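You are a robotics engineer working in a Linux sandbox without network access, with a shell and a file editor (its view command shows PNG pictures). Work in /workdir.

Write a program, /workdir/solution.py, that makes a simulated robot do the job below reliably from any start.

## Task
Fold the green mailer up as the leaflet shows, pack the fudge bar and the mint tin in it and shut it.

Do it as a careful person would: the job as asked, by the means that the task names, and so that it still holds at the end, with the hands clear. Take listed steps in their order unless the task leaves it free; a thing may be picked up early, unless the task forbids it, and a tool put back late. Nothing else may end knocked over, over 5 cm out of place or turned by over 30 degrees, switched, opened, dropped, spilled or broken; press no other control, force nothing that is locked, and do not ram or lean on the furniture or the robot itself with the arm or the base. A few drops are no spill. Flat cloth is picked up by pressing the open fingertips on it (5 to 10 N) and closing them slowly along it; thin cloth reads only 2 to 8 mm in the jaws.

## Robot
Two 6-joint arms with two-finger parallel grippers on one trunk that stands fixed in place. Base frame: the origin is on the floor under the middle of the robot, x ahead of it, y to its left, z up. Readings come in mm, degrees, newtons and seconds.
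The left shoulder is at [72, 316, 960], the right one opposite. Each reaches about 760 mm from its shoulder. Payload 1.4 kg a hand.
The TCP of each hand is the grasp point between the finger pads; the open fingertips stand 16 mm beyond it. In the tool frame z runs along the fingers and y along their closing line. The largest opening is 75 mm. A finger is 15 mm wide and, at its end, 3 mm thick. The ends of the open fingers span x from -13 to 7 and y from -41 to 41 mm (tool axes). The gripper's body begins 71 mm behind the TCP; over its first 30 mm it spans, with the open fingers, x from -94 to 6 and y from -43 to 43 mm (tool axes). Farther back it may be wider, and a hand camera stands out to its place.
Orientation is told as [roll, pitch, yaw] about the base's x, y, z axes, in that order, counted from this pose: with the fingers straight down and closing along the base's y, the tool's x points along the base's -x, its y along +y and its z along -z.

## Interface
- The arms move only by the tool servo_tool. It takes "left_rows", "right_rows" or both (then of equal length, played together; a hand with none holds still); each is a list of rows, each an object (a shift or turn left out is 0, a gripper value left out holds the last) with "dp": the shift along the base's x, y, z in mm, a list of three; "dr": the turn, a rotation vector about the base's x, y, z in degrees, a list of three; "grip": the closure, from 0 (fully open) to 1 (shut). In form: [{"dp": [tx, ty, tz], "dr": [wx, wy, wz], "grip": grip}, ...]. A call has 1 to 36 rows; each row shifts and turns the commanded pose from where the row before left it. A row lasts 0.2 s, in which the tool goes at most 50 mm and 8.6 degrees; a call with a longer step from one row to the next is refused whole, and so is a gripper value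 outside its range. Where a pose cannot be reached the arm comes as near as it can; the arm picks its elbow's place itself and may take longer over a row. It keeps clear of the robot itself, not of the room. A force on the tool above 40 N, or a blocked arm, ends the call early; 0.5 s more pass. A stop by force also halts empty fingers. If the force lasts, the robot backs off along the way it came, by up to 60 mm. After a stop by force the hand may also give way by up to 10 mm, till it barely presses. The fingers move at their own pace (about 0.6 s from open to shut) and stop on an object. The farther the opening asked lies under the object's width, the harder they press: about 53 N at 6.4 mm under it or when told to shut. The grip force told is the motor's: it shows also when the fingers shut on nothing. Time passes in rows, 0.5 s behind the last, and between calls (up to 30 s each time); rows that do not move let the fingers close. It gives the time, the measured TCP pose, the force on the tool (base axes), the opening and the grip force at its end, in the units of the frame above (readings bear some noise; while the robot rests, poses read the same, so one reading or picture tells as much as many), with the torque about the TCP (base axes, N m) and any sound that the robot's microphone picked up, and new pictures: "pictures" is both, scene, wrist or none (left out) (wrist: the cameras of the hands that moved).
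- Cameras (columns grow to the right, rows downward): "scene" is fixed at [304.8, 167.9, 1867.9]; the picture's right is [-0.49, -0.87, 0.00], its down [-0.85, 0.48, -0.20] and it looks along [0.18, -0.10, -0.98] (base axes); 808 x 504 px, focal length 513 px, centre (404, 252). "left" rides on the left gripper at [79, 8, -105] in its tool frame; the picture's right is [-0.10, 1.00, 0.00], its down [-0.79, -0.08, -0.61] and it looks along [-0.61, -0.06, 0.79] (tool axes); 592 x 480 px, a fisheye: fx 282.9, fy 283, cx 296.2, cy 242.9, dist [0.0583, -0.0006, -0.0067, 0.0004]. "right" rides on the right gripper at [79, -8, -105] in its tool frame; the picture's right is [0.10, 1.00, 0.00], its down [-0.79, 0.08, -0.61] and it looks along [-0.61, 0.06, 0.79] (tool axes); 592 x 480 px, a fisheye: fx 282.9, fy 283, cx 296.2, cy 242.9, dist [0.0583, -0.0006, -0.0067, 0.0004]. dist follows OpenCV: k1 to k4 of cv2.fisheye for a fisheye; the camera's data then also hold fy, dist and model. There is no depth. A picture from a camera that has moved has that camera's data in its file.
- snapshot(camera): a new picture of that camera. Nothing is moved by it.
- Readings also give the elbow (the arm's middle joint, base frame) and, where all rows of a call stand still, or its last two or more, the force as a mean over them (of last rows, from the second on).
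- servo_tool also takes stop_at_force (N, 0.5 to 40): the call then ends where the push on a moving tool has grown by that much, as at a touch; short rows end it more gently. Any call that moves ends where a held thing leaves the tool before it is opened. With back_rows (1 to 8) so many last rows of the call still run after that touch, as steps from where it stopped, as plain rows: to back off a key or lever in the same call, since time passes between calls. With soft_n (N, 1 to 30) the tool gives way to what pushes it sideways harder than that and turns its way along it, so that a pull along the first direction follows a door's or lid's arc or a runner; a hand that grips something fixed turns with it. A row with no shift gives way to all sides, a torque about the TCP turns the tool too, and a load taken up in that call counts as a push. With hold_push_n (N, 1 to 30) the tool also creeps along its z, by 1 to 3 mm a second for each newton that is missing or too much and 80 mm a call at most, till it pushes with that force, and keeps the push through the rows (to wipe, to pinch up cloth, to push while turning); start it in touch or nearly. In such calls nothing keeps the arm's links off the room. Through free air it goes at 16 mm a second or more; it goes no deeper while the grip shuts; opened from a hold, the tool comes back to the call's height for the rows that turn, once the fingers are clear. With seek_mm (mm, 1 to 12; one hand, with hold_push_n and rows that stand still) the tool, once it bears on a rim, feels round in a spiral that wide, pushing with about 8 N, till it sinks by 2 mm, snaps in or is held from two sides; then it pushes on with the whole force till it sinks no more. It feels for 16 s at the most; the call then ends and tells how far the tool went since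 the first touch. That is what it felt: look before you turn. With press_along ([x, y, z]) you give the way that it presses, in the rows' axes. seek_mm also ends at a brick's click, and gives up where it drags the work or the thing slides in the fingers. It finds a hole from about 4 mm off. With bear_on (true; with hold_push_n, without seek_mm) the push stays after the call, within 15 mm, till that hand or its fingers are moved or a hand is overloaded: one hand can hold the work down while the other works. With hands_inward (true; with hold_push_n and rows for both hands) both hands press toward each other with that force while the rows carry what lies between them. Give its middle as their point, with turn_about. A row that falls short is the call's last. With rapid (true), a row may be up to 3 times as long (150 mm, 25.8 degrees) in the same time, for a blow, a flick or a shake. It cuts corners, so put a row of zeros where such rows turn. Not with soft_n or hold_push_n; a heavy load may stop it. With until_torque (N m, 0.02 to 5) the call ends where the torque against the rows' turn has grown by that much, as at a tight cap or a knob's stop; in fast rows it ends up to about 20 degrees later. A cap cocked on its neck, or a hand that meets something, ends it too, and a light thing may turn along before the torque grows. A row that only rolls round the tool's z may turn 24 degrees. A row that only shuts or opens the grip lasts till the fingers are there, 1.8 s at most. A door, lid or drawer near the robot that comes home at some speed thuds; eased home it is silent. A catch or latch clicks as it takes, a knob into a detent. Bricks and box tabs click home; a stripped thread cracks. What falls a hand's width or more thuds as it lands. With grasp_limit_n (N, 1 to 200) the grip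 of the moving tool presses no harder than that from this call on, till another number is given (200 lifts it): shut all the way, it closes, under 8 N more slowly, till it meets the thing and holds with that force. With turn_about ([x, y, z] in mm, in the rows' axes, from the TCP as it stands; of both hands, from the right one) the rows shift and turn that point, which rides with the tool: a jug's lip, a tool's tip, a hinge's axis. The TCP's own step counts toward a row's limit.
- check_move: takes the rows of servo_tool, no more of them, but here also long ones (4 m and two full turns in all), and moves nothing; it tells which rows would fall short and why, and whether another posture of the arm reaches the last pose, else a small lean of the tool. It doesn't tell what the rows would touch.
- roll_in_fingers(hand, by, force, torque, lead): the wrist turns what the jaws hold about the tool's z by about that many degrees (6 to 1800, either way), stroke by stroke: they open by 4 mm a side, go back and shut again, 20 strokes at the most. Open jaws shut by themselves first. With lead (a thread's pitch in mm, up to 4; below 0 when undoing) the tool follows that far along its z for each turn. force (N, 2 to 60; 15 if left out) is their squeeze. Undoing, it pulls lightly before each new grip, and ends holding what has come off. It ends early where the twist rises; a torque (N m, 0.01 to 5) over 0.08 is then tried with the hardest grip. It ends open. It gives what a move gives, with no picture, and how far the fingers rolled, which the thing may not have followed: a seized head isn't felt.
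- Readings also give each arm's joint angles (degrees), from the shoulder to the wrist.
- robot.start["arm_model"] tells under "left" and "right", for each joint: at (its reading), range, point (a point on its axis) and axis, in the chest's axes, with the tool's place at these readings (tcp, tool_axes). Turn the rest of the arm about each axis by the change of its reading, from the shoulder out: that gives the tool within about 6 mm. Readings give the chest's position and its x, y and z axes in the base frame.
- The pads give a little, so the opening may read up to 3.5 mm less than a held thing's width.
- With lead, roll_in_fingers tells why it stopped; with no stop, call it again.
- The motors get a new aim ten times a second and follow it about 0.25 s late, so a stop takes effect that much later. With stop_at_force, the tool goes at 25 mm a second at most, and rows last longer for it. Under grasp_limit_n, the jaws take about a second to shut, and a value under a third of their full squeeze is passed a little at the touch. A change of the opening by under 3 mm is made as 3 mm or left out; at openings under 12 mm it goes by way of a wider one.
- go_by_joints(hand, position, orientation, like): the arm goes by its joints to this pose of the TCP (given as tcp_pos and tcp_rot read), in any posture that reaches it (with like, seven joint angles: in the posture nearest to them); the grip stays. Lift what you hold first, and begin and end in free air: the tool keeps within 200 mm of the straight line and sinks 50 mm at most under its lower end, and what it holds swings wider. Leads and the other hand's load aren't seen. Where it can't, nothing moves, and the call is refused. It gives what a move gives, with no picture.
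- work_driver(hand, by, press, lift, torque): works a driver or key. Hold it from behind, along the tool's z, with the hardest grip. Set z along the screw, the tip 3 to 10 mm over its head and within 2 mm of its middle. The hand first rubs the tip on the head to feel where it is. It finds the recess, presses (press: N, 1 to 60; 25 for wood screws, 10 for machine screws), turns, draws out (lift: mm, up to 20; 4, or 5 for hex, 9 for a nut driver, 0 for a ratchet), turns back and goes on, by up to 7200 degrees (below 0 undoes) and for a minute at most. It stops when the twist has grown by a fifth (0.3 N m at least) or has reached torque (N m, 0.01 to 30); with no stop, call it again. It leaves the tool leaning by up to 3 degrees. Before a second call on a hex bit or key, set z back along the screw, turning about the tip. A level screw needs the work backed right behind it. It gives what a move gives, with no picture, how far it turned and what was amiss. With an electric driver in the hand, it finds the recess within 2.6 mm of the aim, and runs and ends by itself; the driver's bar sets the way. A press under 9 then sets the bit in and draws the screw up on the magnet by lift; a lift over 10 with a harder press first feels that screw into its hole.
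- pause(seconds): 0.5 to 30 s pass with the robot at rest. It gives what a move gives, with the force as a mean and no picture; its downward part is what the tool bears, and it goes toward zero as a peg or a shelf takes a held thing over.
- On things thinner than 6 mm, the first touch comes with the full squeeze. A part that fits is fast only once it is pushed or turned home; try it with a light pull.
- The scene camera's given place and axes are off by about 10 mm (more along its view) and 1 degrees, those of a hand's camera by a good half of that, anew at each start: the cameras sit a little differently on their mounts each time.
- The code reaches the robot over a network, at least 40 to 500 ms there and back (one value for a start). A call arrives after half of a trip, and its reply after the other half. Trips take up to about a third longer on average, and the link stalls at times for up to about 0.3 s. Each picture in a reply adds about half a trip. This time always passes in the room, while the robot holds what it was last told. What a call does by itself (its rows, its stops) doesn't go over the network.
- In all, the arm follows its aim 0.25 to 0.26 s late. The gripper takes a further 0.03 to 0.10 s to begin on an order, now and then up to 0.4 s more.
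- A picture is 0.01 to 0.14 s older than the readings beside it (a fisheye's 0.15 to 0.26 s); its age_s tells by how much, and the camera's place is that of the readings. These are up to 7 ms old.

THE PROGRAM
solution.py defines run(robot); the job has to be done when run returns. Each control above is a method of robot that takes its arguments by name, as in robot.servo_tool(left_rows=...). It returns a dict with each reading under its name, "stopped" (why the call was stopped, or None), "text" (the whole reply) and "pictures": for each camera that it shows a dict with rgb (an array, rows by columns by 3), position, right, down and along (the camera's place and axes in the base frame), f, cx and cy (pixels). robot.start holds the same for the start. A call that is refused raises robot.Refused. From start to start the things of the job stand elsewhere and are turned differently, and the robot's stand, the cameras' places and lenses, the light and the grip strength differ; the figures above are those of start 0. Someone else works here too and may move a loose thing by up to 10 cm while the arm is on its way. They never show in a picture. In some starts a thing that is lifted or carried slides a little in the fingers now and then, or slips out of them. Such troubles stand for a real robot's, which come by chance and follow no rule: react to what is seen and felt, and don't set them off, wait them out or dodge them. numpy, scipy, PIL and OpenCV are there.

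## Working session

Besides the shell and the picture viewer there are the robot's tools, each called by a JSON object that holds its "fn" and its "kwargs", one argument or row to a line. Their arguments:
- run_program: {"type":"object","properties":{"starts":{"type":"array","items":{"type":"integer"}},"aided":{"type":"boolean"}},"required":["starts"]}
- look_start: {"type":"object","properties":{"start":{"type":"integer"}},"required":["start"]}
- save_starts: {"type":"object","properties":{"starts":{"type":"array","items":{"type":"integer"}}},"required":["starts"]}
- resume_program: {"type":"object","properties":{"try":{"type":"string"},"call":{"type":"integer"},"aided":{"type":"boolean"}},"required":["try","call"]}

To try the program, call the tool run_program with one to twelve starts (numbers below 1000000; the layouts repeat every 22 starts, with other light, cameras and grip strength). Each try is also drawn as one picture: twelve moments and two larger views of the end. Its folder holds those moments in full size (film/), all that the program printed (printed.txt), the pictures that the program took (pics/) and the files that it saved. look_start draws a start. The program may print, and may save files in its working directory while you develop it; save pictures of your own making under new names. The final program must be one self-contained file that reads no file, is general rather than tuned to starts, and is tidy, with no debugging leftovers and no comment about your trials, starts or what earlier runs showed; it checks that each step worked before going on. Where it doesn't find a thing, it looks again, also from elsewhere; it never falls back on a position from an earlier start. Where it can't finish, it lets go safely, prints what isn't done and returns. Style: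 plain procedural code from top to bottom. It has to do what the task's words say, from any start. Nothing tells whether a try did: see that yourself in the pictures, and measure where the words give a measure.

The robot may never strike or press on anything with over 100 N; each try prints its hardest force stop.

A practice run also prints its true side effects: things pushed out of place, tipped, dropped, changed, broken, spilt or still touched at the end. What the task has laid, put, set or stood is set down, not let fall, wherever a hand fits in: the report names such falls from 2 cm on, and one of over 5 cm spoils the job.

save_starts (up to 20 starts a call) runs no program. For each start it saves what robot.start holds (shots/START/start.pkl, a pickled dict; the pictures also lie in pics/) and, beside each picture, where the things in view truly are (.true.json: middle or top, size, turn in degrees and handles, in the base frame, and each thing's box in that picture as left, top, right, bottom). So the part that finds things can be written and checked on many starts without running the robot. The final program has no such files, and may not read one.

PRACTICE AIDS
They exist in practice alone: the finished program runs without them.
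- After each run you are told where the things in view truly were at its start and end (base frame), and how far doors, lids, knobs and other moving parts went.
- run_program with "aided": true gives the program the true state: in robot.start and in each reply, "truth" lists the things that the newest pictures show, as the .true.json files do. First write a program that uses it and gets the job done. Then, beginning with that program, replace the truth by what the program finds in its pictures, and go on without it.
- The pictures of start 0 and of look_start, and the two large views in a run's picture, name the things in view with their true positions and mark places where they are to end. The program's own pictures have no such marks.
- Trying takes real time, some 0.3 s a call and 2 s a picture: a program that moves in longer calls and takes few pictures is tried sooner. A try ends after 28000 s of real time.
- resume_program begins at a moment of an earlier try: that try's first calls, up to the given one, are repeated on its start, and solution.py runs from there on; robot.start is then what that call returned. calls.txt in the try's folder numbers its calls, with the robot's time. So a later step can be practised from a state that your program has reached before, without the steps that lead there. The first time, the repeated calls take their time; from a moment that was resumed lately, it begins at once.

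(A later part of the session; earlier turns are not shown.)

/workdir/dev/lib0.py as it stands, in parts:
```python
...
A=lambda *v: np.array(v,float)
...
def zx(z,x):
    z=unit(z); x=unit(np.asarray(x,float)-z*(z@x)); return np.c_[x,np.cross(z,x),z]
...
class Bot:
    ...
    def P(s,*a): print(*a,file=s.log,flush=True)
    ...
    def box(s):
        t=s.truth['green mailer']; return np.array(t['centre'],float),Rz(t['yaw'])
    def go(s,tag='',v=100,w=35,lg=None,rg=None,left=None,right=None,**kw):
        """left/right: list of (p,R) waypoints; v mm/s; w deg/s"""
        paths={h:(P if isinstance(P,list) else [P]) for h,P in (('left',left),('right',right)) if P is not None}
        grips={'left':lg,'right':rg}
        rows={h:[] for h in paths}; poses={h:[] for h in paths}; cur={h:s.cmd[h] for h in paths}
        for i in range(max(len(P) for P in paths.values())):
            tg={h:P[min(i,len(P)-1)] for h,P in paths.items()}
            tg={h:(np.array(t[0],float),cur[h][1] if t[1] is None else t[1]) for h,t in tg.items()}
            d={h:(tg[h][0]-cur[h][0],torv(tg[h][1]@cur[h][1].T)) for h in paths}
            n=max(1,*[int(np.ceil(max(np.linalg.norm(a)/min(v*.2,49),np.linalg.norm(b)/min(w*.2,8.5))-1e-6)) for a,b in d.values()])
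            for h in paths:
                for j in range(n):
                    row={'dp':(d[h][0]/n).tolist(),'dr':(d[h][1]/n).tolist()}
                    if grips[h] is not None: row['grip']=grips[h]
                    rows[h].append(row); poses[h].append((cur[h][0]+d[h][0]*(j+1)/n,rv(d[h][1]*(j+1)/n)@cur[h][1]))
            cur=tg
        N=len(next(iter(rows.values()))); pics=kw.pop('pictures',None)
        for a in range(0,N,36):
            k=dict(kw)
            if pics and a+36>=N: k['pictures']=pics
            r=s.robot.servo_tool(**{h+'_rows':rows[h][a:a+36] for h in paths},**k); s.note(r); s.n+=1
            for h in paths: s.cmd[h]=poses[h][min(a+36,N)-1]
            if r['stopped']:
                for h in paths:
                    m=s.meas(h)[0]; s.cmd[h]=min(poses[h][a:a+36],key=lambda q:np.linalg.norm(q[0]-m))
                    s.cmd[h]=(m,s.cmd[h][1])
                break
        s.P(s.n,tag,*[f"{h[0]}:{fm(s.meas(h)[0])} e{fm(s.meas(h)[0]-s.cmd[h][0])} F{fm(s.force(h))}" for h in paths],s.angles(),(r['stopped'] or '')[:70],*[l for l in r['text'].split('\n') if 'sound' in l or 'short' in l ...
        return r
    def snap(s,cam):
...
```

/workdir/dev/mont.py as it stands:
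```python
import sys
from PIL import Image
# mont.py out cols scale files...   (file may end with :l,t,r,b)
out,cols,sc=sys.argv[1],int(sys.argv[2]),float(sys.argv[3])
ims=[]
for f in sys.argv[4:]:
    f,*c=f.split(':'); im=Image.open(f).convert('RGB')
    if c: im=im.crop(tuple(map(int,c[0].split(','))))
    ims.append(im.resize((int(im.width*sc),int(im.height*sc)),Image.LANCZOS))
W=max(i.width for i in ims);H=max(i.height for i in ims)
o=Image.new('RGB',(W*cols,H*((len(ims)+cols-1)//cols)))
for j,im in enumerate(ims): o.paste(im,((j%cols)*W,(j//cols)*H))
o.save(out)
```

```bash
cd /workdir; R=$(ls -d runs/* | tail -1); cat $R/log.txt; python3 dev/mont.py /tmp/a.png 3 1.3 $(ls $R/pics/*right.png | tail -6 | sed 's/$/:140,100,400,300/')
```

```text
1 pre l:350,31,819 e-0,-1,3 F3,-2,0 box354,-18,741,-86 
2 down l:351,29,759 e0,-3,23 F-3,2,10 box354,-18,741,-86 
open0
3 pre r:366,-224,806 e-2,0,0 F-1,-1,2 box354,-18,741,-86 
4 down r:369,-220,758 e1,-0,4 F-0,-0,2 box354,-18,741,-86 
5 in r:368,-208,759 e1,-5,5 F-0,-3,3 box354,-18,741,-86 
6 in r:367,-199,759 e1,-7,5 F-1,-2,3 box354,-18,741,-86 
7 z2 r:367,-195,760 e1,-3,2 F-1,-1,0 box354,-18,741,-86 
8 z4 r:368,-194,761 e2,-3,1 F3,-1,-1 box354,-18,741,-86 
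9 z6 r:367,-195,761 e1,-4,-1 F-0,0,0 box354,-18,741,-86 
10 z8 r:365,-194,761 e-1,-3,-3 F-0,0,-1 box354,-18,741,-86 
11 z12 r:364,-194,765 e-2,-5,-3 F3,2,-2 box354,-18,741,-86 
12 z20 r:366,-192,773 e-0,-4,-3 F2,0,-1 box354,-18,741,-86 
13 out r:368,-242,812 e-2,-2,-4 F-4,1,0 box354,-18,741,-86 
open25
14 pre r:370,-235,821 e1,-0,1 F-1,-0,2 box354,-18,741,-86 
15 down r:370,-232,770 e1,-2,2 F-4,-1,3 box354,-18,741,-86 
16 in r:370,-219,770 e2,-7,2 F2,0,0 box354,-18,741,-86 
17 in r:371,-213,770 e4,-11,1 F2,-4,3 box354,-18,741,-86 
18 z2 r:370,-209,770 e3,-7,-2 F2,-2,-1 box354,-18,741,-86 
19 z4 r:369,-208,771 e2,-7,-4 F2,-0,-0 box354,-18,741,-86 
20 z6 r:369,-209,772 e3,-8,-4 F6,-1,-2 box354,-18,741,-86 row=1 
21 z8 r:369,-209,774 e2,-8,-4 F2,-2,-1 box354,-18,741,-86 row=1 
22 z12 r:369,-208,778 e2,-9,-5 F2,-2,-1 box354,-18,741,-86 riw=1 row=2 rwt=1 
23 z20 r:369,-207,785 e2,-9,-5 F5,-4,-3 box354,-18,741,-86 riw=2 row=4 rwt=2 
24 out r:367,-251,826 e-3,-1,-4 F4,-0,-3 box354,-18,741,-86 riw=1 rwt=1 
25 up l:351,29,761 e0,-3,11 F-1,0,3 box354,-18,741,-86 riw=1 rwt=1 
26 drag l:303,17,762 e23,-10,12 F4,-1,8 box324,-25,741,-82 riw=1 rwt=1 
```

View /tmp/a.png

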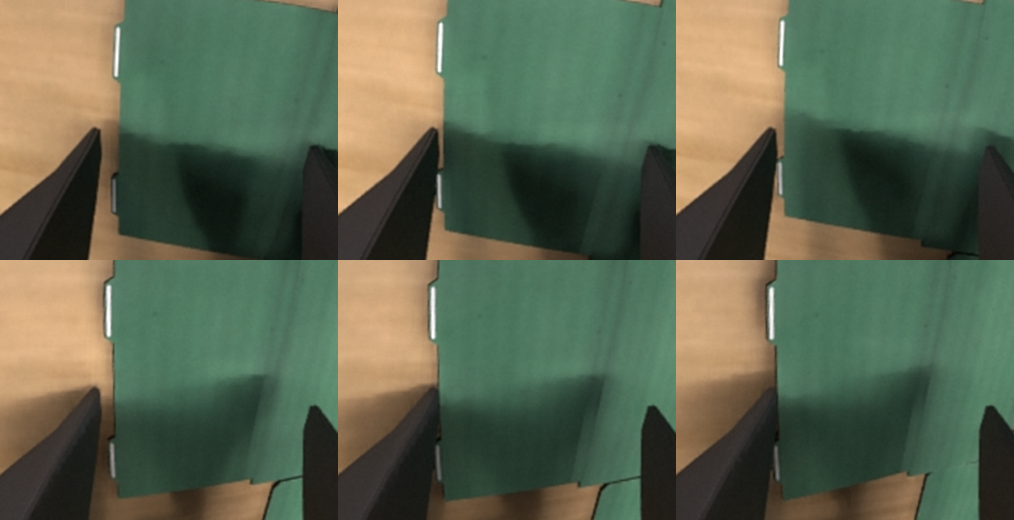

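```bash
cd /workdir
cat > solution.py <<'E'
import sys; sys.path.insert(0,'/workdir/dev')
from lib0 import *
S=lambda a:np.sin(np.radians(a)); C=lambda a:np.cos(np.radians(a))
def run(robot):
    b=Bot(robot); c,B=b.box(); c[2]=740
    W=lambda u,v,z: c+B@A(u,v,z)
    tip=lambda p,R,y=0: (p-R@A(0,y,16),R)
    Rl=zx([0,0,-1],[-1,0,0])
    b.go('pre',left=tip(W(-60,40,60),Rl),lg=1,v=200)
    b.go('down',left=tip(W(-60,40,-20),Rl),v=50)
    # front wall
    def F(r,a,t): return tip(W(50,-56.5-r*C(a),r*S(a)),B@zx([0,S(t),-C(t)],[1,0,0]),-37.5)
    R=F(0,0,35)[1]; b.P(R)
    b.go('pre',right=F(90,30,35),rg=0,v=200)
    b.go('down',right=F(78,-1.5,35),v=50)
    b.go('in',right=F(50,-2,35),v=30,pictures='wrist')
    for a in (10,20,30,45):
        b.go('a%d'%a,right=F(50,a,35),v=30,pictures='wrist' if a==30 else None)
    def release():
        p,R=b.cmd['right']
        b.go('rel',right=[(p+B@A(0,-25,10),R),(p+B@A(0,-25,70),R)],v=80)
        b.go('wait',right=[b.cmd['right']]*15,pictures='scene')
    for top in (90,120,150,175):
        for a in range(60,top+1,15):
            b.go('a%d'%a,right=F(50,a,max(0,35-(a-45)*.8)),v=60)
        if top==175: b.go('a175',right=F(50,175,0),v=60)
        b.go('back',right=[F(55,a,max(0,35-(a-45)*.8)) for a in range(top,15,-15)],v=100)
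        b.go('wait',right=[b.cmd['right']]*15,pictures='both')
    b.go('wait',right=[b.cmd['right']]*36)
    b.go('wait',right=[b.cmd['right']]*36)
E
```

```text
(no output)
```

{"fn": "run_program", "kwargs": {
  "starts": [12],
  "aided": true
}}

```text
start 12: the program ran to its end; ended at 94 s after 43 calls; force stops 0; side effects: favour is still touched; picture: runs/007_start12/film.png
truly, at the start (base frame, mm): green mailer middle [454.0, 126.0, 741.0], turned -92.0 degrees; fudge bar middle [542.0, 503.0, 749.0], turned -158.0 degrees; green mailer inside top [458.0, 126.0, 743.0], turned -92.0 degrees; mint tin middle [392.0, -195.0, 749.0], turned -7.0 degrees; green mailer right front ear middle [365.0, 14.0, 741.0], turned to -0.0 degrees (shut 90.0, open 0.0); green mailer left front ear middle [371.0, 243.0, 741.0], turned to -0.0 degrees (shut 90.0, open 0.0); green mailer right wall top middle [450.0, -34.0, 741.0], turned to 0.0 degrees (shut 90.0, open 0.0); green mailer front wall middle [367.0, 129.0, 741.0], turned to 0.0 degrees (shut 90.0, open 0.0); green mailer right outer wall middle [451.0, 1.0, 741.0], turned to -0.0 degrees (shut 90.0, open 0.0); green mailer right inner wall middle [449.0, -68.0, 741.0], turned to 0.0 degrees (shut 90.0, open 0.0); green mailer left outer wall middle [458.0, 251.0, 741.0], turned to -0.0 degrees (shut 90.0, open 0.0); green mailer left wall top middle [459.0, 286.0, 741.0], turned to 0.0 degrees (shut 90.0, open 0.0); green mailer left inner wall middle [460.0, 320.0, 741.0], turned to 0.0 degrees (shut 90.0, open 0.0); green mailer right back ear middle [538.0, 9.0, 741.0], turned to 0.0 degrees (shut 90.0, open 0.0); green mailer left back ear middle [544.0, 239.0, 741.0],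 turned to 0.0 degrees (shut 90.0, open 0.0); green mailer back wall middle [543.0, 124.0, 741.0], turned to -0.0 degrees (shut 90.0, open 0.0)
truly, at the end (base frame, mm): green mailer middle [455.0, 126.0, 741.0], turned -92.0 degrees; fudge bar middle [542.0, 503.0, 749.0], turned -158.0 degrees; green mailer inside top [459.0, 126.0, 743.0], turned -92.0 degrees; mint tin middle [392.0, -195.0, 749.0], turned -7.0 degrees; green mailer left back ear middle [544.0, 238.0, 741.0], turned to 0.0 degrees (shut 90.0, open 0.0); green mailer front wall middle [367.0, 129.0, 742.0], turned to -0.0 degrees (shut 90.0, open 0.0); green mailer left outer wall middle [458.0, 251.0, 741.0], turned to 0.0 degrees (shut 90.0, open 0.0); green mailer back wall middle [543.0, 124.0, 741.0], turned to 0.0 degrees (shut 90.0, open 0.0); green mailer right front ear middle [365.0, 14.0, 742.0], turned to -0.0 degrees (shut 90.0, open 0.0); green mailer left wall top middle [459.0, 286.0, 742.0], turned to -0.0 degrees (shut 90.0, open 0.0); green mailer right outer wall middle [451.0, 1.0, 742.0], turned to -0.0 degrees (shut 90.0, open 0.0); green mailer left inner wall middle [460.0, 320.0, 742.0], turned to -0.0 degrees (shut 90.0, open 0.0); green mailer left front ear middle [371.0, 243.0, 741.0], turned to 0.0 degrees (shut 90.0, open 0.0); green mailer left lid wing middle [632.0, 226.0, 741.0], turned to 0.0 degrees (shut 90.0, open 0.0); green mailer right wall top middle [450.0, -34.0, 741.0], turned to 0.0 degrees (shut 90.0, open 0.0); green mailer lid middle [629.0, 121.0, 741.0], turned to -0.0 degrees (shut 90.0, open 0.0)
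truly, parts that move: green mailer right front ear turns from 90 (shut) to 0 (open) degrees: -0 at the start, -0 to -0 on the way, -0 at the end; green mailer left front ear turns from 90 (shut) to 0 (open) degrees: -0 at the start, -0 to -0 on the way, 0 at the end; green mailer right wall top turns from 90 (shut) to 0 (open) degrees: 0 at the start, 0 to 0 on the way, 0 at the end; green mailer front wall turns from 90 (shut) to 0 (open) degrees: 0 at the start, 0 to 0 on the way, -0 at the end; green mailer right outer wall turns from 90 (shut) to 0 (open) degrees: -0 at the start, -0 to -0 on the way, -0 at the end; green mailer right inner wall turns from 90 (shut) to 0 (open) degrees: 0 at the start, 0 to 0 on the way, 0 at the end; green mailer left outer wall turns from 90 (shut) to 0 (open) degrees: -0 at the start, -0 to -0 on the way, 0 at the end; green mailer left wall top turns from 90 (shut) to 0 (open) degrees: 0 at the start, 0 to 0 on the way, -0 at the end
```

```bash
cd /workdir; R=$(ls -d runs/* | tail -1); cat $R/log.txt; python3 dev/mont.py /tmp/a.png 3 .7 $(ls $R/pics/*right.png | tail -6 )
```

```text
1 pre l:497,187,818 e1,3,2 F4,-0,-2 box454,126,741,-92 
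2 down l:498,185,758 e2,1,22 F-5,2,8 box454,126,741,-92 
[[-0.  -0.8  0.6]
 [-1.   0.  -0. ]
 [ 0.  -0.6 -0.8]]
3 pre r:278,83,779 e-0,1,2 F-0,-3,2 box454,126,741,-92 
4 down r:277,83,745 e-1,1,15 F-0,1,0 box454,126,741,-92  right hand out of reach, approached as far as the arm can: row 4 (row 4: the arm would meet the robot's body; short by 4.0 mm and 0.0 degrees)
5 in r:305,80,745 e-1,-1,15 F-1,-2,0 box454,126,741,-92 
6 a10 r:304,78,748 e-2,-3,8 F-0,0,-2 box454,126,741,-92 
7 a20 r:307,79,758 e-2,-2,9 F0,3,-2 box454,126,741,-92 
8 a30 r:308,78,762 e-4,-3,6 F-1,-1,-1 box454,126,741,-92 
9 a45 r:310,76,766 e-11,-4,-1 F-1,-1,-2 box454,126,741,-92 
10 a60 r:328,79,793 e-2,-1,9 F-0,0,-2 box454,126,741,-92 
11 a75 r:342,79,811 e-1,-1,14 F-5,-7,0 box454,126,741,-92 
12 a90 r:343,80,813 e-15,1,7 F-1,-3,-1 box454,126,741,-92  right hand out of reach, approached as far as the arm can: row 1 (row 1: the arm would meet the other arm; short by 8.0 mm and 5.0 degrees)
13 back r:343,81,814 e32,-0,63 F-1,-1,0 box454,126,741,-92  right hand out of reach, approached as far as the arm can: row 1 (row 1: the arm would meet the other arm; short by 4.0 mm and 0.0 degrees)
14 wait r:343,81,814 e32,-0,63 F-2,-2,-0 box454,126,741,-92 
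15 a60 r:343,81,814 e13,0,31 F-2,-1,-0 box454,126,741,-92  right hand out of reach, approached as far as the arm can: row 1 (row 1: the arm would meet the other arm; short by 9.0 mm and 6.0 degrees)
16 a75 r:343,81,814 e0,1,17 F-2,-3,-0 box454,126,741,-92  right hand out of reach, approached as far as the arm can: row 1 (row 1: the arm would meet the other arm; short by 9.0 mm and 6.0 degrees)
17 a90 r:343,81,814 e-15,1,8 F-2,-2,1 box454,126,741,-92  right hand out of reach, approached as far as the arm can: row 1 (row 1: the arm would meet the other arm; short by 9.0 mm and 6.0 degrees)
18 a105 r:343,81,814 e-28,2,10 F-0,-2,-0 box454,126,741,-92  right hand out of reach, approached as far as the arm can: row 1 (row 1: the arm would meet the other arm; short by 7.0 mm and 0.0 degrees)
19 a120 r:343,81,814 e-40,2,15 F-2,-2,-0 box454,126,741,-92  right hand out of reach, approached as far as the arm can: row 1 (row 1: the arm would meet the other arm; short by 6.0 mm and 0.0 degrees)
20 back r:343,81,814 e32,-0,63 F-2,-2,0 box454,126,741,-92  right hand out of reach, approached as far as the arm can: row 1 (row 1: the arm would meet the other arm; short by 5.0 mm and 0.0 degrees)
21 wait r:343,81,814 e32,-0,63 F-2,-2,-0 box454,126,741,-92 
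22 a60 r:343,81,814 e13,0,31 F-1,-2,0 box454,126,741,-92  right hand out of reach, approached as far as the arm can: row 1 (row 1: the arm would meet the other arm; short by 9.0 mm and 6.0 degrees)
23 a75 r:343,81,814 e0,1,17 F-1,-2,0 box454,126,741,-92  right hand out of reach, approached as far as the arm can: row 1 (row 1: the arm would meet the other arm; short by 9.0 mm and 6.0 degrees)
24 a90 r:343,81,814 e-15,1,8 F-1,-2,-0 box454,126,741,-92  right hand out of reach, approached as far as the arm can: row 1 (row 1: the arm would meet the other arm; short by 9.0 mm and 6.0 degrees)
25 a105 r:343,81,814 e-28,2,10 F-1,-2,0 box454,126,741,-92  right hand out of reach, approached as far as the arm can: row 1 (row 1: the arm would meet the other arm; short by 6.0 mm and 0.0 degrees)
26 a120 r:343,81,814 e-40,2,15 F-1,-2,0 box454,126,741,-92  right hand out of reach, approached as far as the arm can: row 1 (row 1: the arm would meet the other arm; short by 6.0 mm and 0.0 degrees)
27 a135 r:354,79,806 e-39,1,15 F2,3,-1 box454,126,741,-92 
28 a150 r:362,77,795 e-40,-1,14 F-2,-2,0 box454,126,741,-92 
29 back r:363,77,798 e52,-4,47 F2,3,-0 box455,126,741,-92  right hand out of reach, approached as far as the arm can: row 2 (row 2: the arm would meet the other arm; short by 7.0 mm and 0.0 degrees)
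30 wait r:363,77,798 e52,-4,47 F0,1,-1 box455,126,741,-92 
31 a60 r:363,77,798 e33,-3,15 F-0,1,-1 box455,126,741,-92  right hand out of reach, approached as far as the arm can: row 1 (row 1: the arm would meet the other arm; short by 9.0 mm and 6.0 degrees)
32 a75 r:363,77,798 e20,-3,1 F0,1,0 box455,126,741,-92  right hand out of reach, approached as far as the arm can: row 1 (row 1: the arm would meet the other arm; short by 10.0 mm and 6.0 degrees)
33 a90 r:363,77,798 e4,-2,-8 F-0,-0,-1 box455,126,741,-92  right hand out of reach, approached as far as the arm can: row 1 (row 1: the arm would meet the other arm; short by 9.0 mm and 6.0 degrees)
34 a105 r:363,77,798 e-9,-2,-6 F0,-1,-0 box455,126,741,-92  right hand out of reach, approached as far as the arm can: row 1 (row 1: the arm would meet the other arm; short by 7.0 mm and 0.0 degrees)
35 a120 r:375,79,799 e-8,1,-0 F-3,-3,1 box455,126,741,-92 
36 a135 r:384,79,790 e-10,1,-1 F-6,-8,1 box455,126,741,-92 
37 a150 r:392,77,781 e-9,-1,-0 F-2,-2,0 box455,126,741,-92 
38 a165 r:397,77,769 e-10,-1,-0 F-1,0,0 box455,126,741,-92 
39 a175 r:397,77,767 e-11,-1,7 F-4,-5,3 box455,126,741,-92 
40 back r:380,76,797 e70,-5,53 F2,3,-0 box455,126,741,-92  right hand out of reach, approached as far as the arm can: row 5 (row 5: the arm would meet the other arm; short by 8.0 mm and 0.0 degrees)
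41 wait r:380,76,797 e70,-5,53 F2,3,1 box455,126,741,-92 
42 wait r:380,76,797 e70,-5,53 F1,2,-1 box455,126,741,-92 
43 wait r:380,76,797 e70,-5,53 F2,2,0 box455,126,741,-92 
```

View /tmp/a.png

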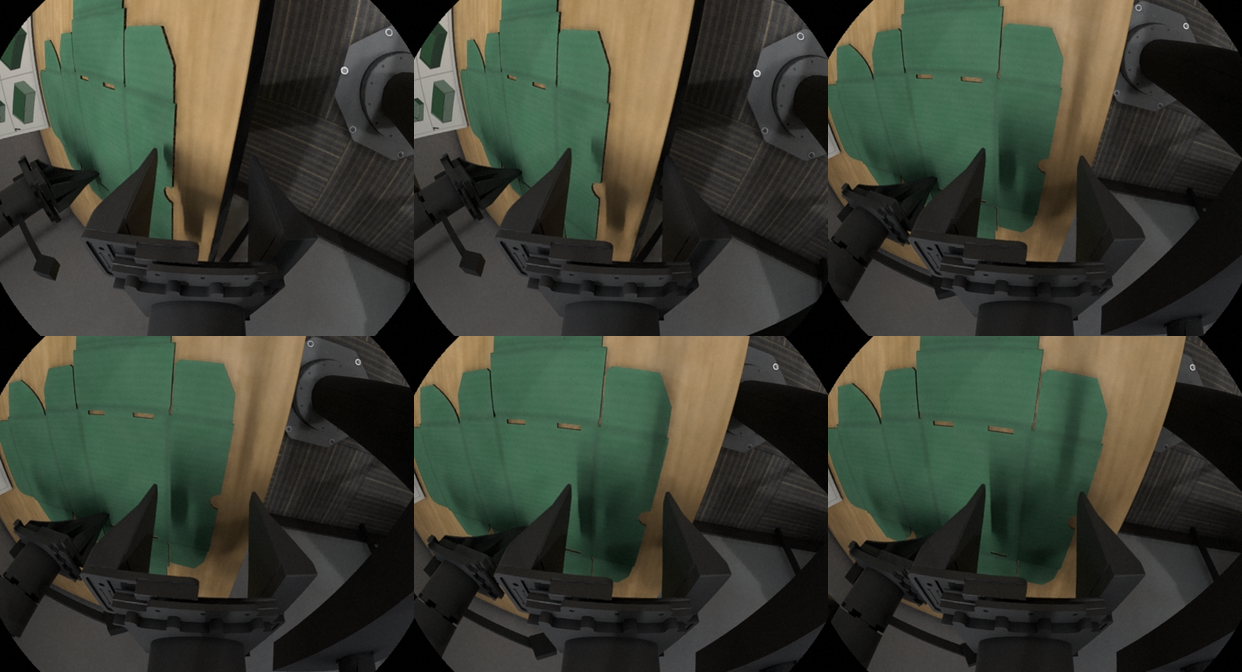

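```bash
cd /workdir
python3 - <<'E'
s=open('dev/lib0.py').read()
s=s.replace("*[l for l in r['text'].split('\\n') if","*[l.replace('hand out of reach, approached as far as the arm can','OOR')[:110] for l in r['text'].split('\\n') if")
open('dev/lib0.py','w').write(s)
s=open('solution.py').read()
s=s.replace("Rl=zx([0,0,-1],[-1,0,0])","Rl=zx([0,-1,-1],[-1,0,0])").replace("[1,0,0]),-37.5)","[1,0,0]),37.5)").replace("; b.P(R)","").replace("W(-60,40,","W(-75,30,").replace("W(50,-56.5","W(70,-56.5")
s=s.replace("F(78,-1.5,35)","F(76,-1.5,30)").replace(",35)",",30)").replace("35-(a-45)","30-(a-45)").replace("(90,120,150,175)","(90,120,150)").replace("range(60,top+1,15)","range(60,top+1,30)")
open('solution.py','w').write(s)
E
```

```text
(no output)
```

{"fn": "run_program", "kwargs": {
  "starts": [12],
  "aided": true
}}

```text
start 12: the program ran to its end; ended at 73 s after 26 calls; force stops 0; side effects: favour is still touched; picture: runs/008_start12/film.png
truly, at the start (base frame, mm): green mailer middle [454.0, 126.0, 741.0], turned -92.0 degrees; fudge bar middle [542.0, 503.0, 749.0], turned -158.0 degrees; green mailer inside top [458.0, 126.0, 743.0], turned -92.0 degrees; mint tin middle [392.0, -195.0, 749.0], turned -7.0 degrees; green mailer right front ear middle [365.0, 14.0, 741.0], turned to -0.0 degrees (shut 90.0, open 0.0); green mailer left front ear middle [371.0, 243.0, 741.0], turned to -0.0 degrees (shut 90.0, open 0.0); green mailer right wall top middle [450.0, -34.0, 741.0], turned to 0.0 degrees (shut 90.0, open 0.0); green mailer front wall middle [367.0, 129.0, 741.0], turned to 0.0 degrees (shut 90.0, open 0.0); green mailer right outer wall middle [451.0, 1.0, 741.0], turned to -0.0 degrees (shut 90.0, open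 0.0); green mailer right inner wall middle [449.0, -68.0, 741.0], turned to 0.0 degrees (shut 90.0, open 0.0); green mailer left outer wall middle [458.0, 251.0, 741.0], turned to -0.0 degrees (shut 90.0, open 0.0); green mailer left wall top middle [459.0, 286.0, 741.0], turned to 0.0 degrees (shut 90.0, open 0.0); green mailer left inner wall middle [460.0, 320.0, 741.0], turned to 0.0 degrees (shut 90.0, open 0.0); green mailer right back ear middle [538.0, 9.0, 741.0], turned to 0.0 degrees (shut 90.0, open 0.0); green mailer left back ear middle [544.0, 239.0, 741.0], turned to 0.0 degrees (shut 90.0, open 0.0); green mailer back wall middle [543.0, 124.0, 741.0], turned to -0.0 degrees (shut 90.0, open 0.0)
truly, at the end (base frame, mm): green mailer middle [457.0, 125.0, 741.0], turned -90.0 degrees; fudge bar middle [542.0, 503.0, 749.0], turned -158.0 degrees; green mailer inside top [461.0, 125.0, 743.0], turned -90.0 degrees; mint tin middle [392.0, -195.0, 749.0], turned -7.0 degrees; green mailer left outer wall middle [457.0, 250.0, 742.0], turned to 0.0 degrees (shut 90.0, open 0.0); green mailer left back ear middle [544.0, 240.0, 742.0], turned to 0.0 degrees (shut 90.0, open 0.0); green mailer left wall top middle [458.0, 285.0, 742.0], turned to -0.0 degrees (shut 90.0, open 0.0); green mailer right outer wall middle [457.0, 0.0, 741.0], turned to -0.0 degrees (shut 90.0, open 0.0); green mailer right front ear middle [370.0, 10.0, 742.0], turned to 0.0 degrees (shut 90.0, open 0.0); green mailer back wall middle [545.0, 125.0, 741.0], turned to -0.0 degrees (shut 90.0, open 0.0); green mailer front wall middle [369.0, 125.0, 742.0], turned to -0.0 degrees (shut 90.0, open 0.0); green mailer right wall top middle [456.0, -35.0, 741.0], turned to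 0.0 degrees (shut 90.0, open 0.0); green mailer left inner wall middle [458.0, 319.0, 742.0], turned to -0.0 degrees (shut 90.0, open 0.0); green mailer left front ear middle [371.0, 240.0, 742.0], turned to 0.0 degrees (shut 90.0, open 0.0); green mailer right back ear middle [543.0, 10.0, 742.0], turned to 0.0 degrees (shut 90.0, open 0.0); green mailer right inner wall middle [456.0, -69.0, 741.0], turned to -0.0 degrees (shut 90.0, open 0.0)
truly, parts that move: green mailer right front ear turns from 90 (shut) to 0 (open) degrees: -0 at the start, -0 to -0 on the way, 0 at the end; green mailer left front ear turns from 90 (shut) to 0 (open) degrees: -0 at the start, -0 to -0 on the way, 0 at the end; green mailer right wall top turns from 90 (shut) to 0 (open) degrees: 0 at the start, 0 to 0 on the way, 0 at the end; green mailer front wall turns from 90 (shut) to 0 (open) degrees: 0 at the start, 0 to 0 on the way, -0 at the end; green mailer right outer wall turns from 90 (shut) to 0 (open) degrees: -0 at the start, -0 to -0 on the way, -0 at the end; green mailer right inner wall turns from 90 (shut) to 0 (open) degrees: 0 at the start, 0 to 0 on the way, -0 at the end; green mailer left outer wall turns from 90 (shut) to 0 (open) degrees: -0 at the start, -0 to -0 on the way, 0 at the end; green mailer left wall top turns from 90 (shut) to 0 (open) degrees: 0 at the start, 0 to 0 on the way, -0 at the end
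```

```bash
cd /workdir; R=$(ls -d runs/* | tail -1); cat $R/log.txt; python3 dev/mont.py /tmp/a.png 3 .6 $(ls $R/pics/*right.png | tail -5 )
```

```text
1 pre l:485,212,812 e-1,1,1 F-8,-1,-0 box454,126,741,-92 
2 down l:490,207,751 e3,-4,20 F-8,-0,7 box454,126,741,-92 
3 pre r:342,60,820 e0,0,2 F-0,-2,1 box454,126,741,-92 
4 down r:345,60,775 e1,1,4 F-4,-4,5 box455,126,741,-92 
5 in r:359,61,774 e-10,2,3 F-3,-2,3 box455,126,741,-92 
6 a10 r:364,59,776 e-7,0,-5 F-1,-1,-1 box457,125,741,-90 
7 a20 r:369,59,781 e-3,-0,-9 F-1,-0,-2 box457,125,742,-90 
8 a30 r:373,59,790 e-3,1,-8 F0,2,-2 box457,125,741,-90 
9 a45 r:380,58,800 e-4,0,-8 F-1,-0,-1 box457,125,741,-90 
10 a60 r:399,59,810 e-2,1,-0 F-5,-7,0 box457,125,741,-90 
11 a90 r:425,56,808 e-8,-0,2 F-3,-4,2 box457,125,741,-90  right OOR: row 3 (row 3: the arm can't take that pose from this posture; short by 9.0 mm and 5.0 degrees)
12 back r:357,57,805 e-7,-2,0 F1,5,-2 box457,125,741,-90 
13 wait r:356,58,804 e-9,-1,-1 F0,1,1 box457,125,741,-90 
14 a60 r:389,58,812 e-11,0,2 F-5,-8,0 box457,125,741,-90 
15 a90 r:423,56,809 e-10,-1,3 F-4,-5,-0 box457,125,741,-90 
16 a120 r:424,56,807 e-33,0,7 F2,3,-1 box457,125,741,-90  right OOR: row 1 (row 1: the arm can't take that pose from this posture; short by 7.0 mm and 0.0 degrees)
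17 back r:332,58,812 e-32,-1,7 F-1,-2,1 box457,125,741,-90 
18 wait r:332,58,812 e-32,-1,7 F0,-1,1 box457,125,741,-90 
19 a60 r:367,57,818 e-34,-1,8 F-2,-3,-0 box457,125,741,-90 
20 a90 r:400,56,814 e-32,-0,8 F-7,-8,0 box457,125,741,-90 
21 a120 r:424,56,808 e-33,-0,9 F-3,-3,-0 box457,125,741,-90 
22 a150 r:430,55,801 e-46,-0,20 F-0,0,0 box457,125,741,-90  right OOR: row 2 (row 2: the arm can't take that pose from this posture; short by 10.0 mm and 0.0 degrees)
23 back r:430,54,802 e66,-5,-3 F-1,0,0 box457,125,741,-90  right OOR: row 1 (row 1: the arm can't take that pose from this posture; short by 4.0 mm and 0.0 degrees)
24 wait r:430,54,802 e66,-5,-3 F-0,-0,1 box457,125,741,-90 
25 wait r:430,54,802 e66,-5,-3 F-0,-0,-0 box457,125,741,-90 
26 wait r:430,54,802 e66,-5,-3 F-1,-0,0 box457,125,741,-90 
```

View /tmp/a.png

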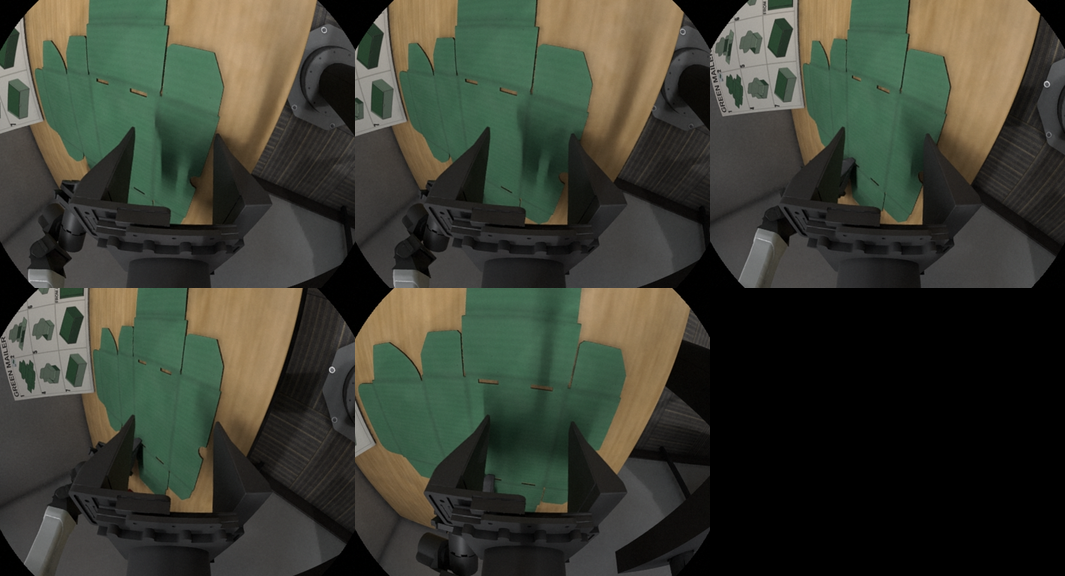

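```bash
cd /workdir
cat > solution.py <<'E'
import sys; sys.path.insert(0,'/workdir/dev')
from lib0 import *
S=lambda a:np.sin(np.radians(a)); C=lambda a:np.cos(np.radians(a))
def run(robot):
    b=Bot(robot); c,B=b.box(); c[2]=740
    W=lambda u,v,z: c+B@A(u,v,z)
    tip=lambda p,R,y=0: (p-R@A(0,y,16),R)
    Rl=zx([0,-1,-1],[-1,0,0])
    b.go('pre',left=tip(W(-50,0,60),Rl),lg=1,v=200)
    b.go('down',left=tip(W(-50,0,-20),Rl),v=50)
    def F(u,z,t=35,y=-37.5): return tip(W(u,0,z),B@zx([-S(t),0,-C(t)],[0,-1,0]),y)
    b.go('pre',right=F(245,50),rg=0,v=200)
    b.go('down',right=F(240,-2),v=50)
    b.go('in',right=F(208,-2),v=30,pictures='wrist')
    for u,z in ((208,10),(206,20),(200,35),(190,50),(175,65),(160,70)):
        b.go('up',right=F(u,z),v=30,pictures='wrist' if z in(35,65) else None)
    b.go('out',right=F(250,40,50),v=80,pictures='both')
    b.go('close',right=F(250,10,55,0),v=80,rg=1)
    b.go('in',right=F(170,10,55,0),v=80,pictures='wrist')
    for top in (60,90,120,150):
        for a in range(30,top+1,30):
            b.go('a%d'%a,right=F(93+52*C(a),max(52*S(a),0)+2,55,0),v=60,pictures='both' if a==top else None)
        b.go('back',right=[F(93+52*C(a),52*S(a),55,0) for a in range(top,15,-15)]+[F(170,10,55,0)],v=100)
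        b.go('wait',right=[b.cmd['right']]*15,pictures='wrist')
    b.go('wait',right=[b.cmd['right']]*36)
E
```

```text
(no output)
```

{"fn": "run_program", "kwargs": {
  "starts": [19],
  "aided": true
}}

```text
start 19: the program ran to its end; ended at 85 s after 37 calls; force stops 0; side effects: favour is still touched; picture: runs/009_start19/film.png
truly, at the start (base frame, mm): green mailer middle [354.0, -18.0, 741.0], turned -86.0 degrees; fudge bar middle [378.0, 290.0, 749.0], turned 132.0 degrees; green mailer inside top [358.0, -18.0, 743.0], turned -86.0 degrees; mint tin middle [559.0, -205.0, 749.0], turned 85.0 degrees; chocolate mousse middle [300.0, -700.0, 769.0], turned -90.0 degrees; pistachio mousse middle [300.0, -775.0, 769.0], turned -90.0 degrees; green mailer right inner wall middle [367.0, -212.0, 741.0], turned to 0.0 degrees (shut 90.0, open 0.0); red napkin middle [491.0, -800.0, 762.0], its own corners [[414.0, -822.0, 745.0], [483.0, -894.0, 741.0], [566.0, -886.0, 772.0], [409.0, -686.0, 744.0]], 18% lying open; raspberry mousse middle [300.0, -850.0, 769.0], turned -90.0 degrees; green mailer left inner wall middle [342.0, 176.0, 741.0], turned to 0.0 degrees (shut 90.0, open 0.0); green mailer right wall top middle [364.0, -178.0, 741.0], turned to 0.0 degrees (shut 90.0, open 0.0); green mailer left wall top middle [344.0, 141.0, 741.0], turned to 0.0 degrees (shut 90.0, open 0.0); green mailer right outer wall middle [362.0, -143.0, 741.0], turned to -0.0 degrees (shut 90.0, open 0.0); green mailer right front ear middle [275.0, -138.0, 741.0], turned to -0.0 degrees (shut 90.0, open 0.0); green mailer left outer wall middle [346.0, 107.0, 741.0], turned to -0.0 degrees (shut 90.0, open 0.0); green mailer left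 front ear middle [260.0, 91.0, 741.0], turned to -0.0 degrees (shut 90.0, open 0.0)
truly, at the end (base frame, mm): green mailer middle [356.0, -24.0, 741.0], turned -86.0 degrees; fudge bar middle [378.0, 290.0, 749.0], turned 132.0 degrees; green mailer inside top [360.0, -23.0, 743.0], turned -86.0 degrees; mint tin middle [559.0, -205.0, 749.0], turned 85.0 degrees; green mailer right wall top middle [366.0, -183.0, 742.0], turned to 0.5 degrees (shut 90.0, open 0.0); green mailer right inner wall middle [369.0, -217.0, 743.0], turned to 0.6 degrees (shut 90.0, open 0.0); green mailer right outer wall middle [364.0, -148.0, 742.0], turned to 0.3 degrees (shut 90.0, open 0.0); green mailer left outer wall middle [348.0, 101.0, 741.0], turned to 0.0 degrees (shut 90.0, open 0.0); green mailer left back ear middle [436.0, 97.0, 742.0], turned to 0.0 degrees (shut 90.0, open 0.0); green mailer left wall top middle [346.0, 136.0, 741.0], turned to -0.0 degrees (shut 90.0, open 0.0); green mailer right back ear middle [450.0, -133.0, 742.0], turned to 0.0 degrees (shut 90.0, open 0.0); green mailer back wall middle [444.0, -18.0, 741.0], turned to -0.0 degrees (shut 90.0, open 0.0); green mailer left front ear middle [263.0, 86.0, 742.0], turned to 0.0 degrees (shut 90.0, open 0.0); green mailer right front ear middle [277.0, -144.0, 742.0], turned to 0.0 degrees (shut 90.0, open 0.0); green mailer front wall middle [269.0, -29.0, 742.0], turned to 0.0 degrees (shut 90.0, open 0.0); green mailer left inner wall middle [344.0, 170.0, 741.0], turned to 0.0 degrees (shut 90.0, open 0.0)
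truly, parts that move: green mailer right inner wall turns from 90 (shut) to 0 (open) degrees: 0 at the start, 0 to 3 on the way, 0.6 at the end; green mailer left inner wall turns from 90 (shut) to 0 (open) degrees: 0 at the start, 0 to 0 on the way, 0 at the end; green mailer right wall top turns from 90 (shut) to 0 (open) degrees: 0 at the start, 0 to 3.2 on the way, 0.5 at the end; green mailer left wall top turns from 90 (shut) to 0 (open) degrees: 0 at the start, 0 to 0 on the way, -0 at the end; green mailer right outer wall turns from 90 (shut) to 0 (open) degrees: -0 at the start, -0 to 2.1 on the way, 0.3 at the end; green mailer right front ear turns from 90 (shut) to 0 (open) degrees: -0 at the start, -0 to -0 on the way, 0 at the end; green mailer left outer wall turns from 90 (shut) to 0 (open) degrees: -0 at the start, -0 to -0 on the way, 0 at the end; green mailer left front ear turns from 90 (shut) to 0 (open) degrees: -0 at the start, -0 to -0 on the way, 0 at the end
```

```bash
cd /workdir; R=$(ls -d runs/* | tail -1); cat $R/log.txt; python3 dev/mont.py /tmp/a.png 4 .55 $(ls $R/pics/*right.png | tail -12 )
```

```text
1 pre l:350,44,812 e-0,1,1 F-3,1,2 box354,-18,741,-86 
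2 down l:354,36,756 e3,-8,25 F-3,3,9 box356,-24,741,-86 
3 pre r:372,-241,827 e2,-0,2 F-3,-0,2 box356,-24,741,-86 
4 down r:371,-238,775 e2,-2,2 F0,-2,4 box356,-24,741,-86 
5 in r:374,-220,774 e7,-16,2 F5,-8,4 box356,-24,741,-86 
6 up r:372,-220,777 e5,-16,-7 F4,-5,-1 box356,-24,741,-86 row=1 
7 up r:372,-219,787 e5,-17,-8 F2,-6,-2 box356,-24,741,-86 riw=3 row=2 rwt=3 
8 up r:365,-200,805 e-1,-4,-4 F3,-0,-3 box356,-23,741,-86 riw=1 rwt=0 
9 up r:364,-190,819 e-2,-4,-5 F-1,-1,-2 box356,-23,741,-86 riw=1 rwt=0 
10 up r:362,-176,835 e-3,-4,-5 F1,-0,-1 box356,-23,741,-86 riw=1 rwt=0 
11 up r:362,-160,841 e-2,-3,-4 F0,-1,-1 box356,-23,741,-86 riw=1 rwt=0 
12 out r:370,-255,819 e-0,1,0 F-3,3,1 box356,-23,741,-86 riw=1 rwt=0 
13 close r:372,-280,760 e-0,0,0 F-2,-0,2 box356,-23,741,-86 riw=1 rwt=0 
14 in r:365,-201,757 e-1,-1,-2 F1,-2,-0 box356,-23,741,-86 riw=1 rwt=0 
15 a30 r:363,-170,774 e-2,-1,-3 F1,-1,-0 box356,-23,741,-86 riw=1 rwt=0 
16 a60 r:362,-151,793 e-1,-1,-3 F2,-1,-1 box356,-23,741,-86 riw=1 rwt=0 
17 back r:367,-199,760 e-0,1,0 F-3,1,1 box356,-23,741,-86 riw=1 rwt=0 
18 wait r:367,-199,760 e0,1,1 F-0,1,1 box356,-23,741,-86 riw=1 rwt=0 
19 a30 r:364,-170,774 e-0,-1,-3 F2,-1,-1 box356,-23,741,-86 riw=1 rwt=0 
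20 a60 r:362,-151,792 e-1,-1,-4 F2,-2,-1 box356,-23,741,-86 riw=1 rwt=0 
21 a90 r:362,-125,800 e0,-1,-3 F5,-2,-2 box356,-23,741,-86 riw=1 rwt=0 
22 back r:366,-200,759 e-1,1,-0 F-3,1,1 box356,-24,741,-86 riw=1 rwt=0 
23 wait r:366,-199,759 e-1,1,0 F-1,1,1 box356,-24,741,-86 riw=1 rwt=0 
24 a30 r:364,-170,774 e-1,-1,-3 F3,-2,-2 box356,-24,741,-86 riw=1 rwt=0 
25 a60 r:362,-151,792 e-1,-1,-4 F2,0,-1 box356,-24,741,-86 riw=1 rwt=0 
26 a90 r:361,-124,800 e-1,-0,-3 F2,-1,-0 box356,-24,741,-86 riw=1 rwt=0 
27 a120 r:360,-98,797 e0,0,0 F-2,-0,-0 box356,-24,741,-86 riw=1 rwt=0 
28 back r:366,-199,760 e-1,1,0 F-2,2,2 box356,-24,741,-86 riw=1 rwt=0 
29 wait r:366,-199,760 e-0,2,1 F-1,1,1 box356,-24,741,-86 riw=1 rwt=0 
30 a30 r:364,-169,774 e-1,-0,-3 F4,-2,-3 box356,-24,741,-86 riw=1 rwt=0 
31 a60 r:362,-150,792 e-1,-1,-4 F2,-1,-1 box356,-24,741,-86 riw=1 rwt=0 
32 a90 r:361,-125,800 e-0,-1,-3 F4,-0,-3 box356,-24,741,-86 riw=1 rwt=0 
33 a120 r:360,-98,796 e1,0,0 F0,-2,0 box356,-24,741,-86 riw=1 rwt=0 
34 a150 r:359,-78,778 e1,0,1 F-4,-1,2 box356,-24,741,-86 riw=1 rwt=0 
35 back r:367,-200,759 e-0,1,0 F-2,1,1 box356,-24,741,-86 riw=1 rwt=0 
36 wait r:367,-200,760 e0,1,0 F-1,2,1 box356,-24,741,-86 riw=1 rwt=0 
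37 wait r:367,-200,760 e0,1,0 F-2,1,1 box356,-24,741,-86 riw=1 rwt=0 
```

View /tmp/a.png

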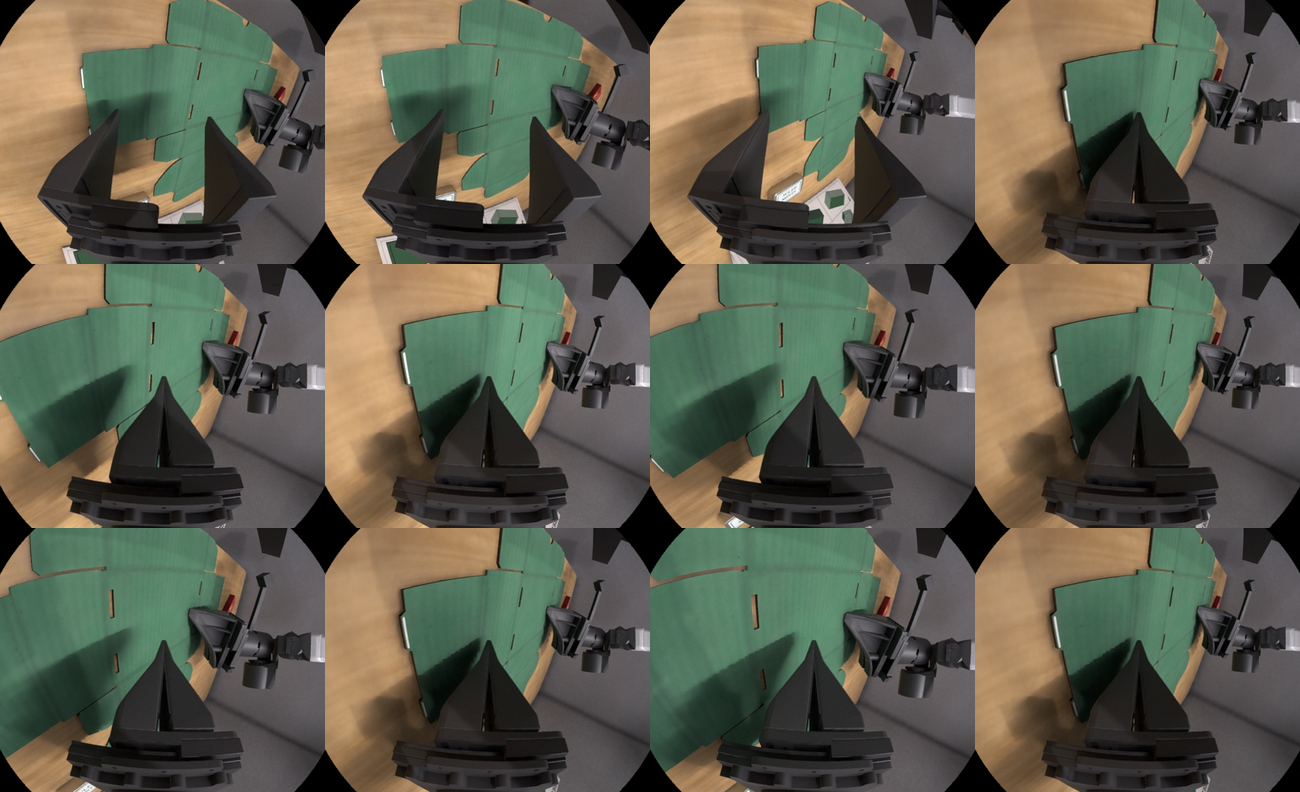

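```bash
cd /workdir; cat > solution.py <<'E'
import sys; sys.path.insert(0,'/workdir/dev')
from lib0 import *
S=lambda a:np.sin(np.radians(a)); C=lambda a:np.cos(np.radians(a))
def run(robot):
    b=Bot(robot); c,B=b.box(); c[2]=740
    W=lambda u,v,z: c+B@A(u,v,z)
    tip=lambda p,R,y=0: (p-R@A(0,y,16),R)
    Rl=zx([.3,-1,-1],[-1,0,0])
    b.go('pre',left=[(A(300,450,950),None),tip(W(-30,-35,60),Rl)],lg=1,v=200)
    b.go('down',left=tip(W(-30,-35,-20),Rl),v=50)
    Rr=zx([.35,.8,-.45],[-1,0,0])
    def F(u,z,v=30): return tip(W(u,v,z),Rr)
    b.go('pre',right=[(A(300,-100,900),None),F(240,60,90)],rg=1,v=200)
    b.go('down',right=[F(240,-15,90),F(205,-15,30)],v=80,pictures='both')
    for z in (10,30,50):
        b.go('up',right=F(205-z*.4,z),v=50)
    b.go('back',right=F(205,-15),v=50,pictures='both')
    b.go('up',right=[F(195,30),F(160,30)],v=50)
    for top in (60,90,120,150):
        for a in range(30,top+1,30):
            b.go('a%d'%a,right=F(93+52*C(a),52*S(a)+2),v=60,pictures='both' if a==top else None)
        b.go('back',right=[F(93+52*C(a),52*S(a)) for a in range(top,15,-15)]+[F(170,12)],v=100)
        b.go('wait',right=[b.cmd['right']]*15,pictures='wrist')
    b.go('wait',right=[b.cmd['right']]*36)
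E
```

```text
(no output)
```

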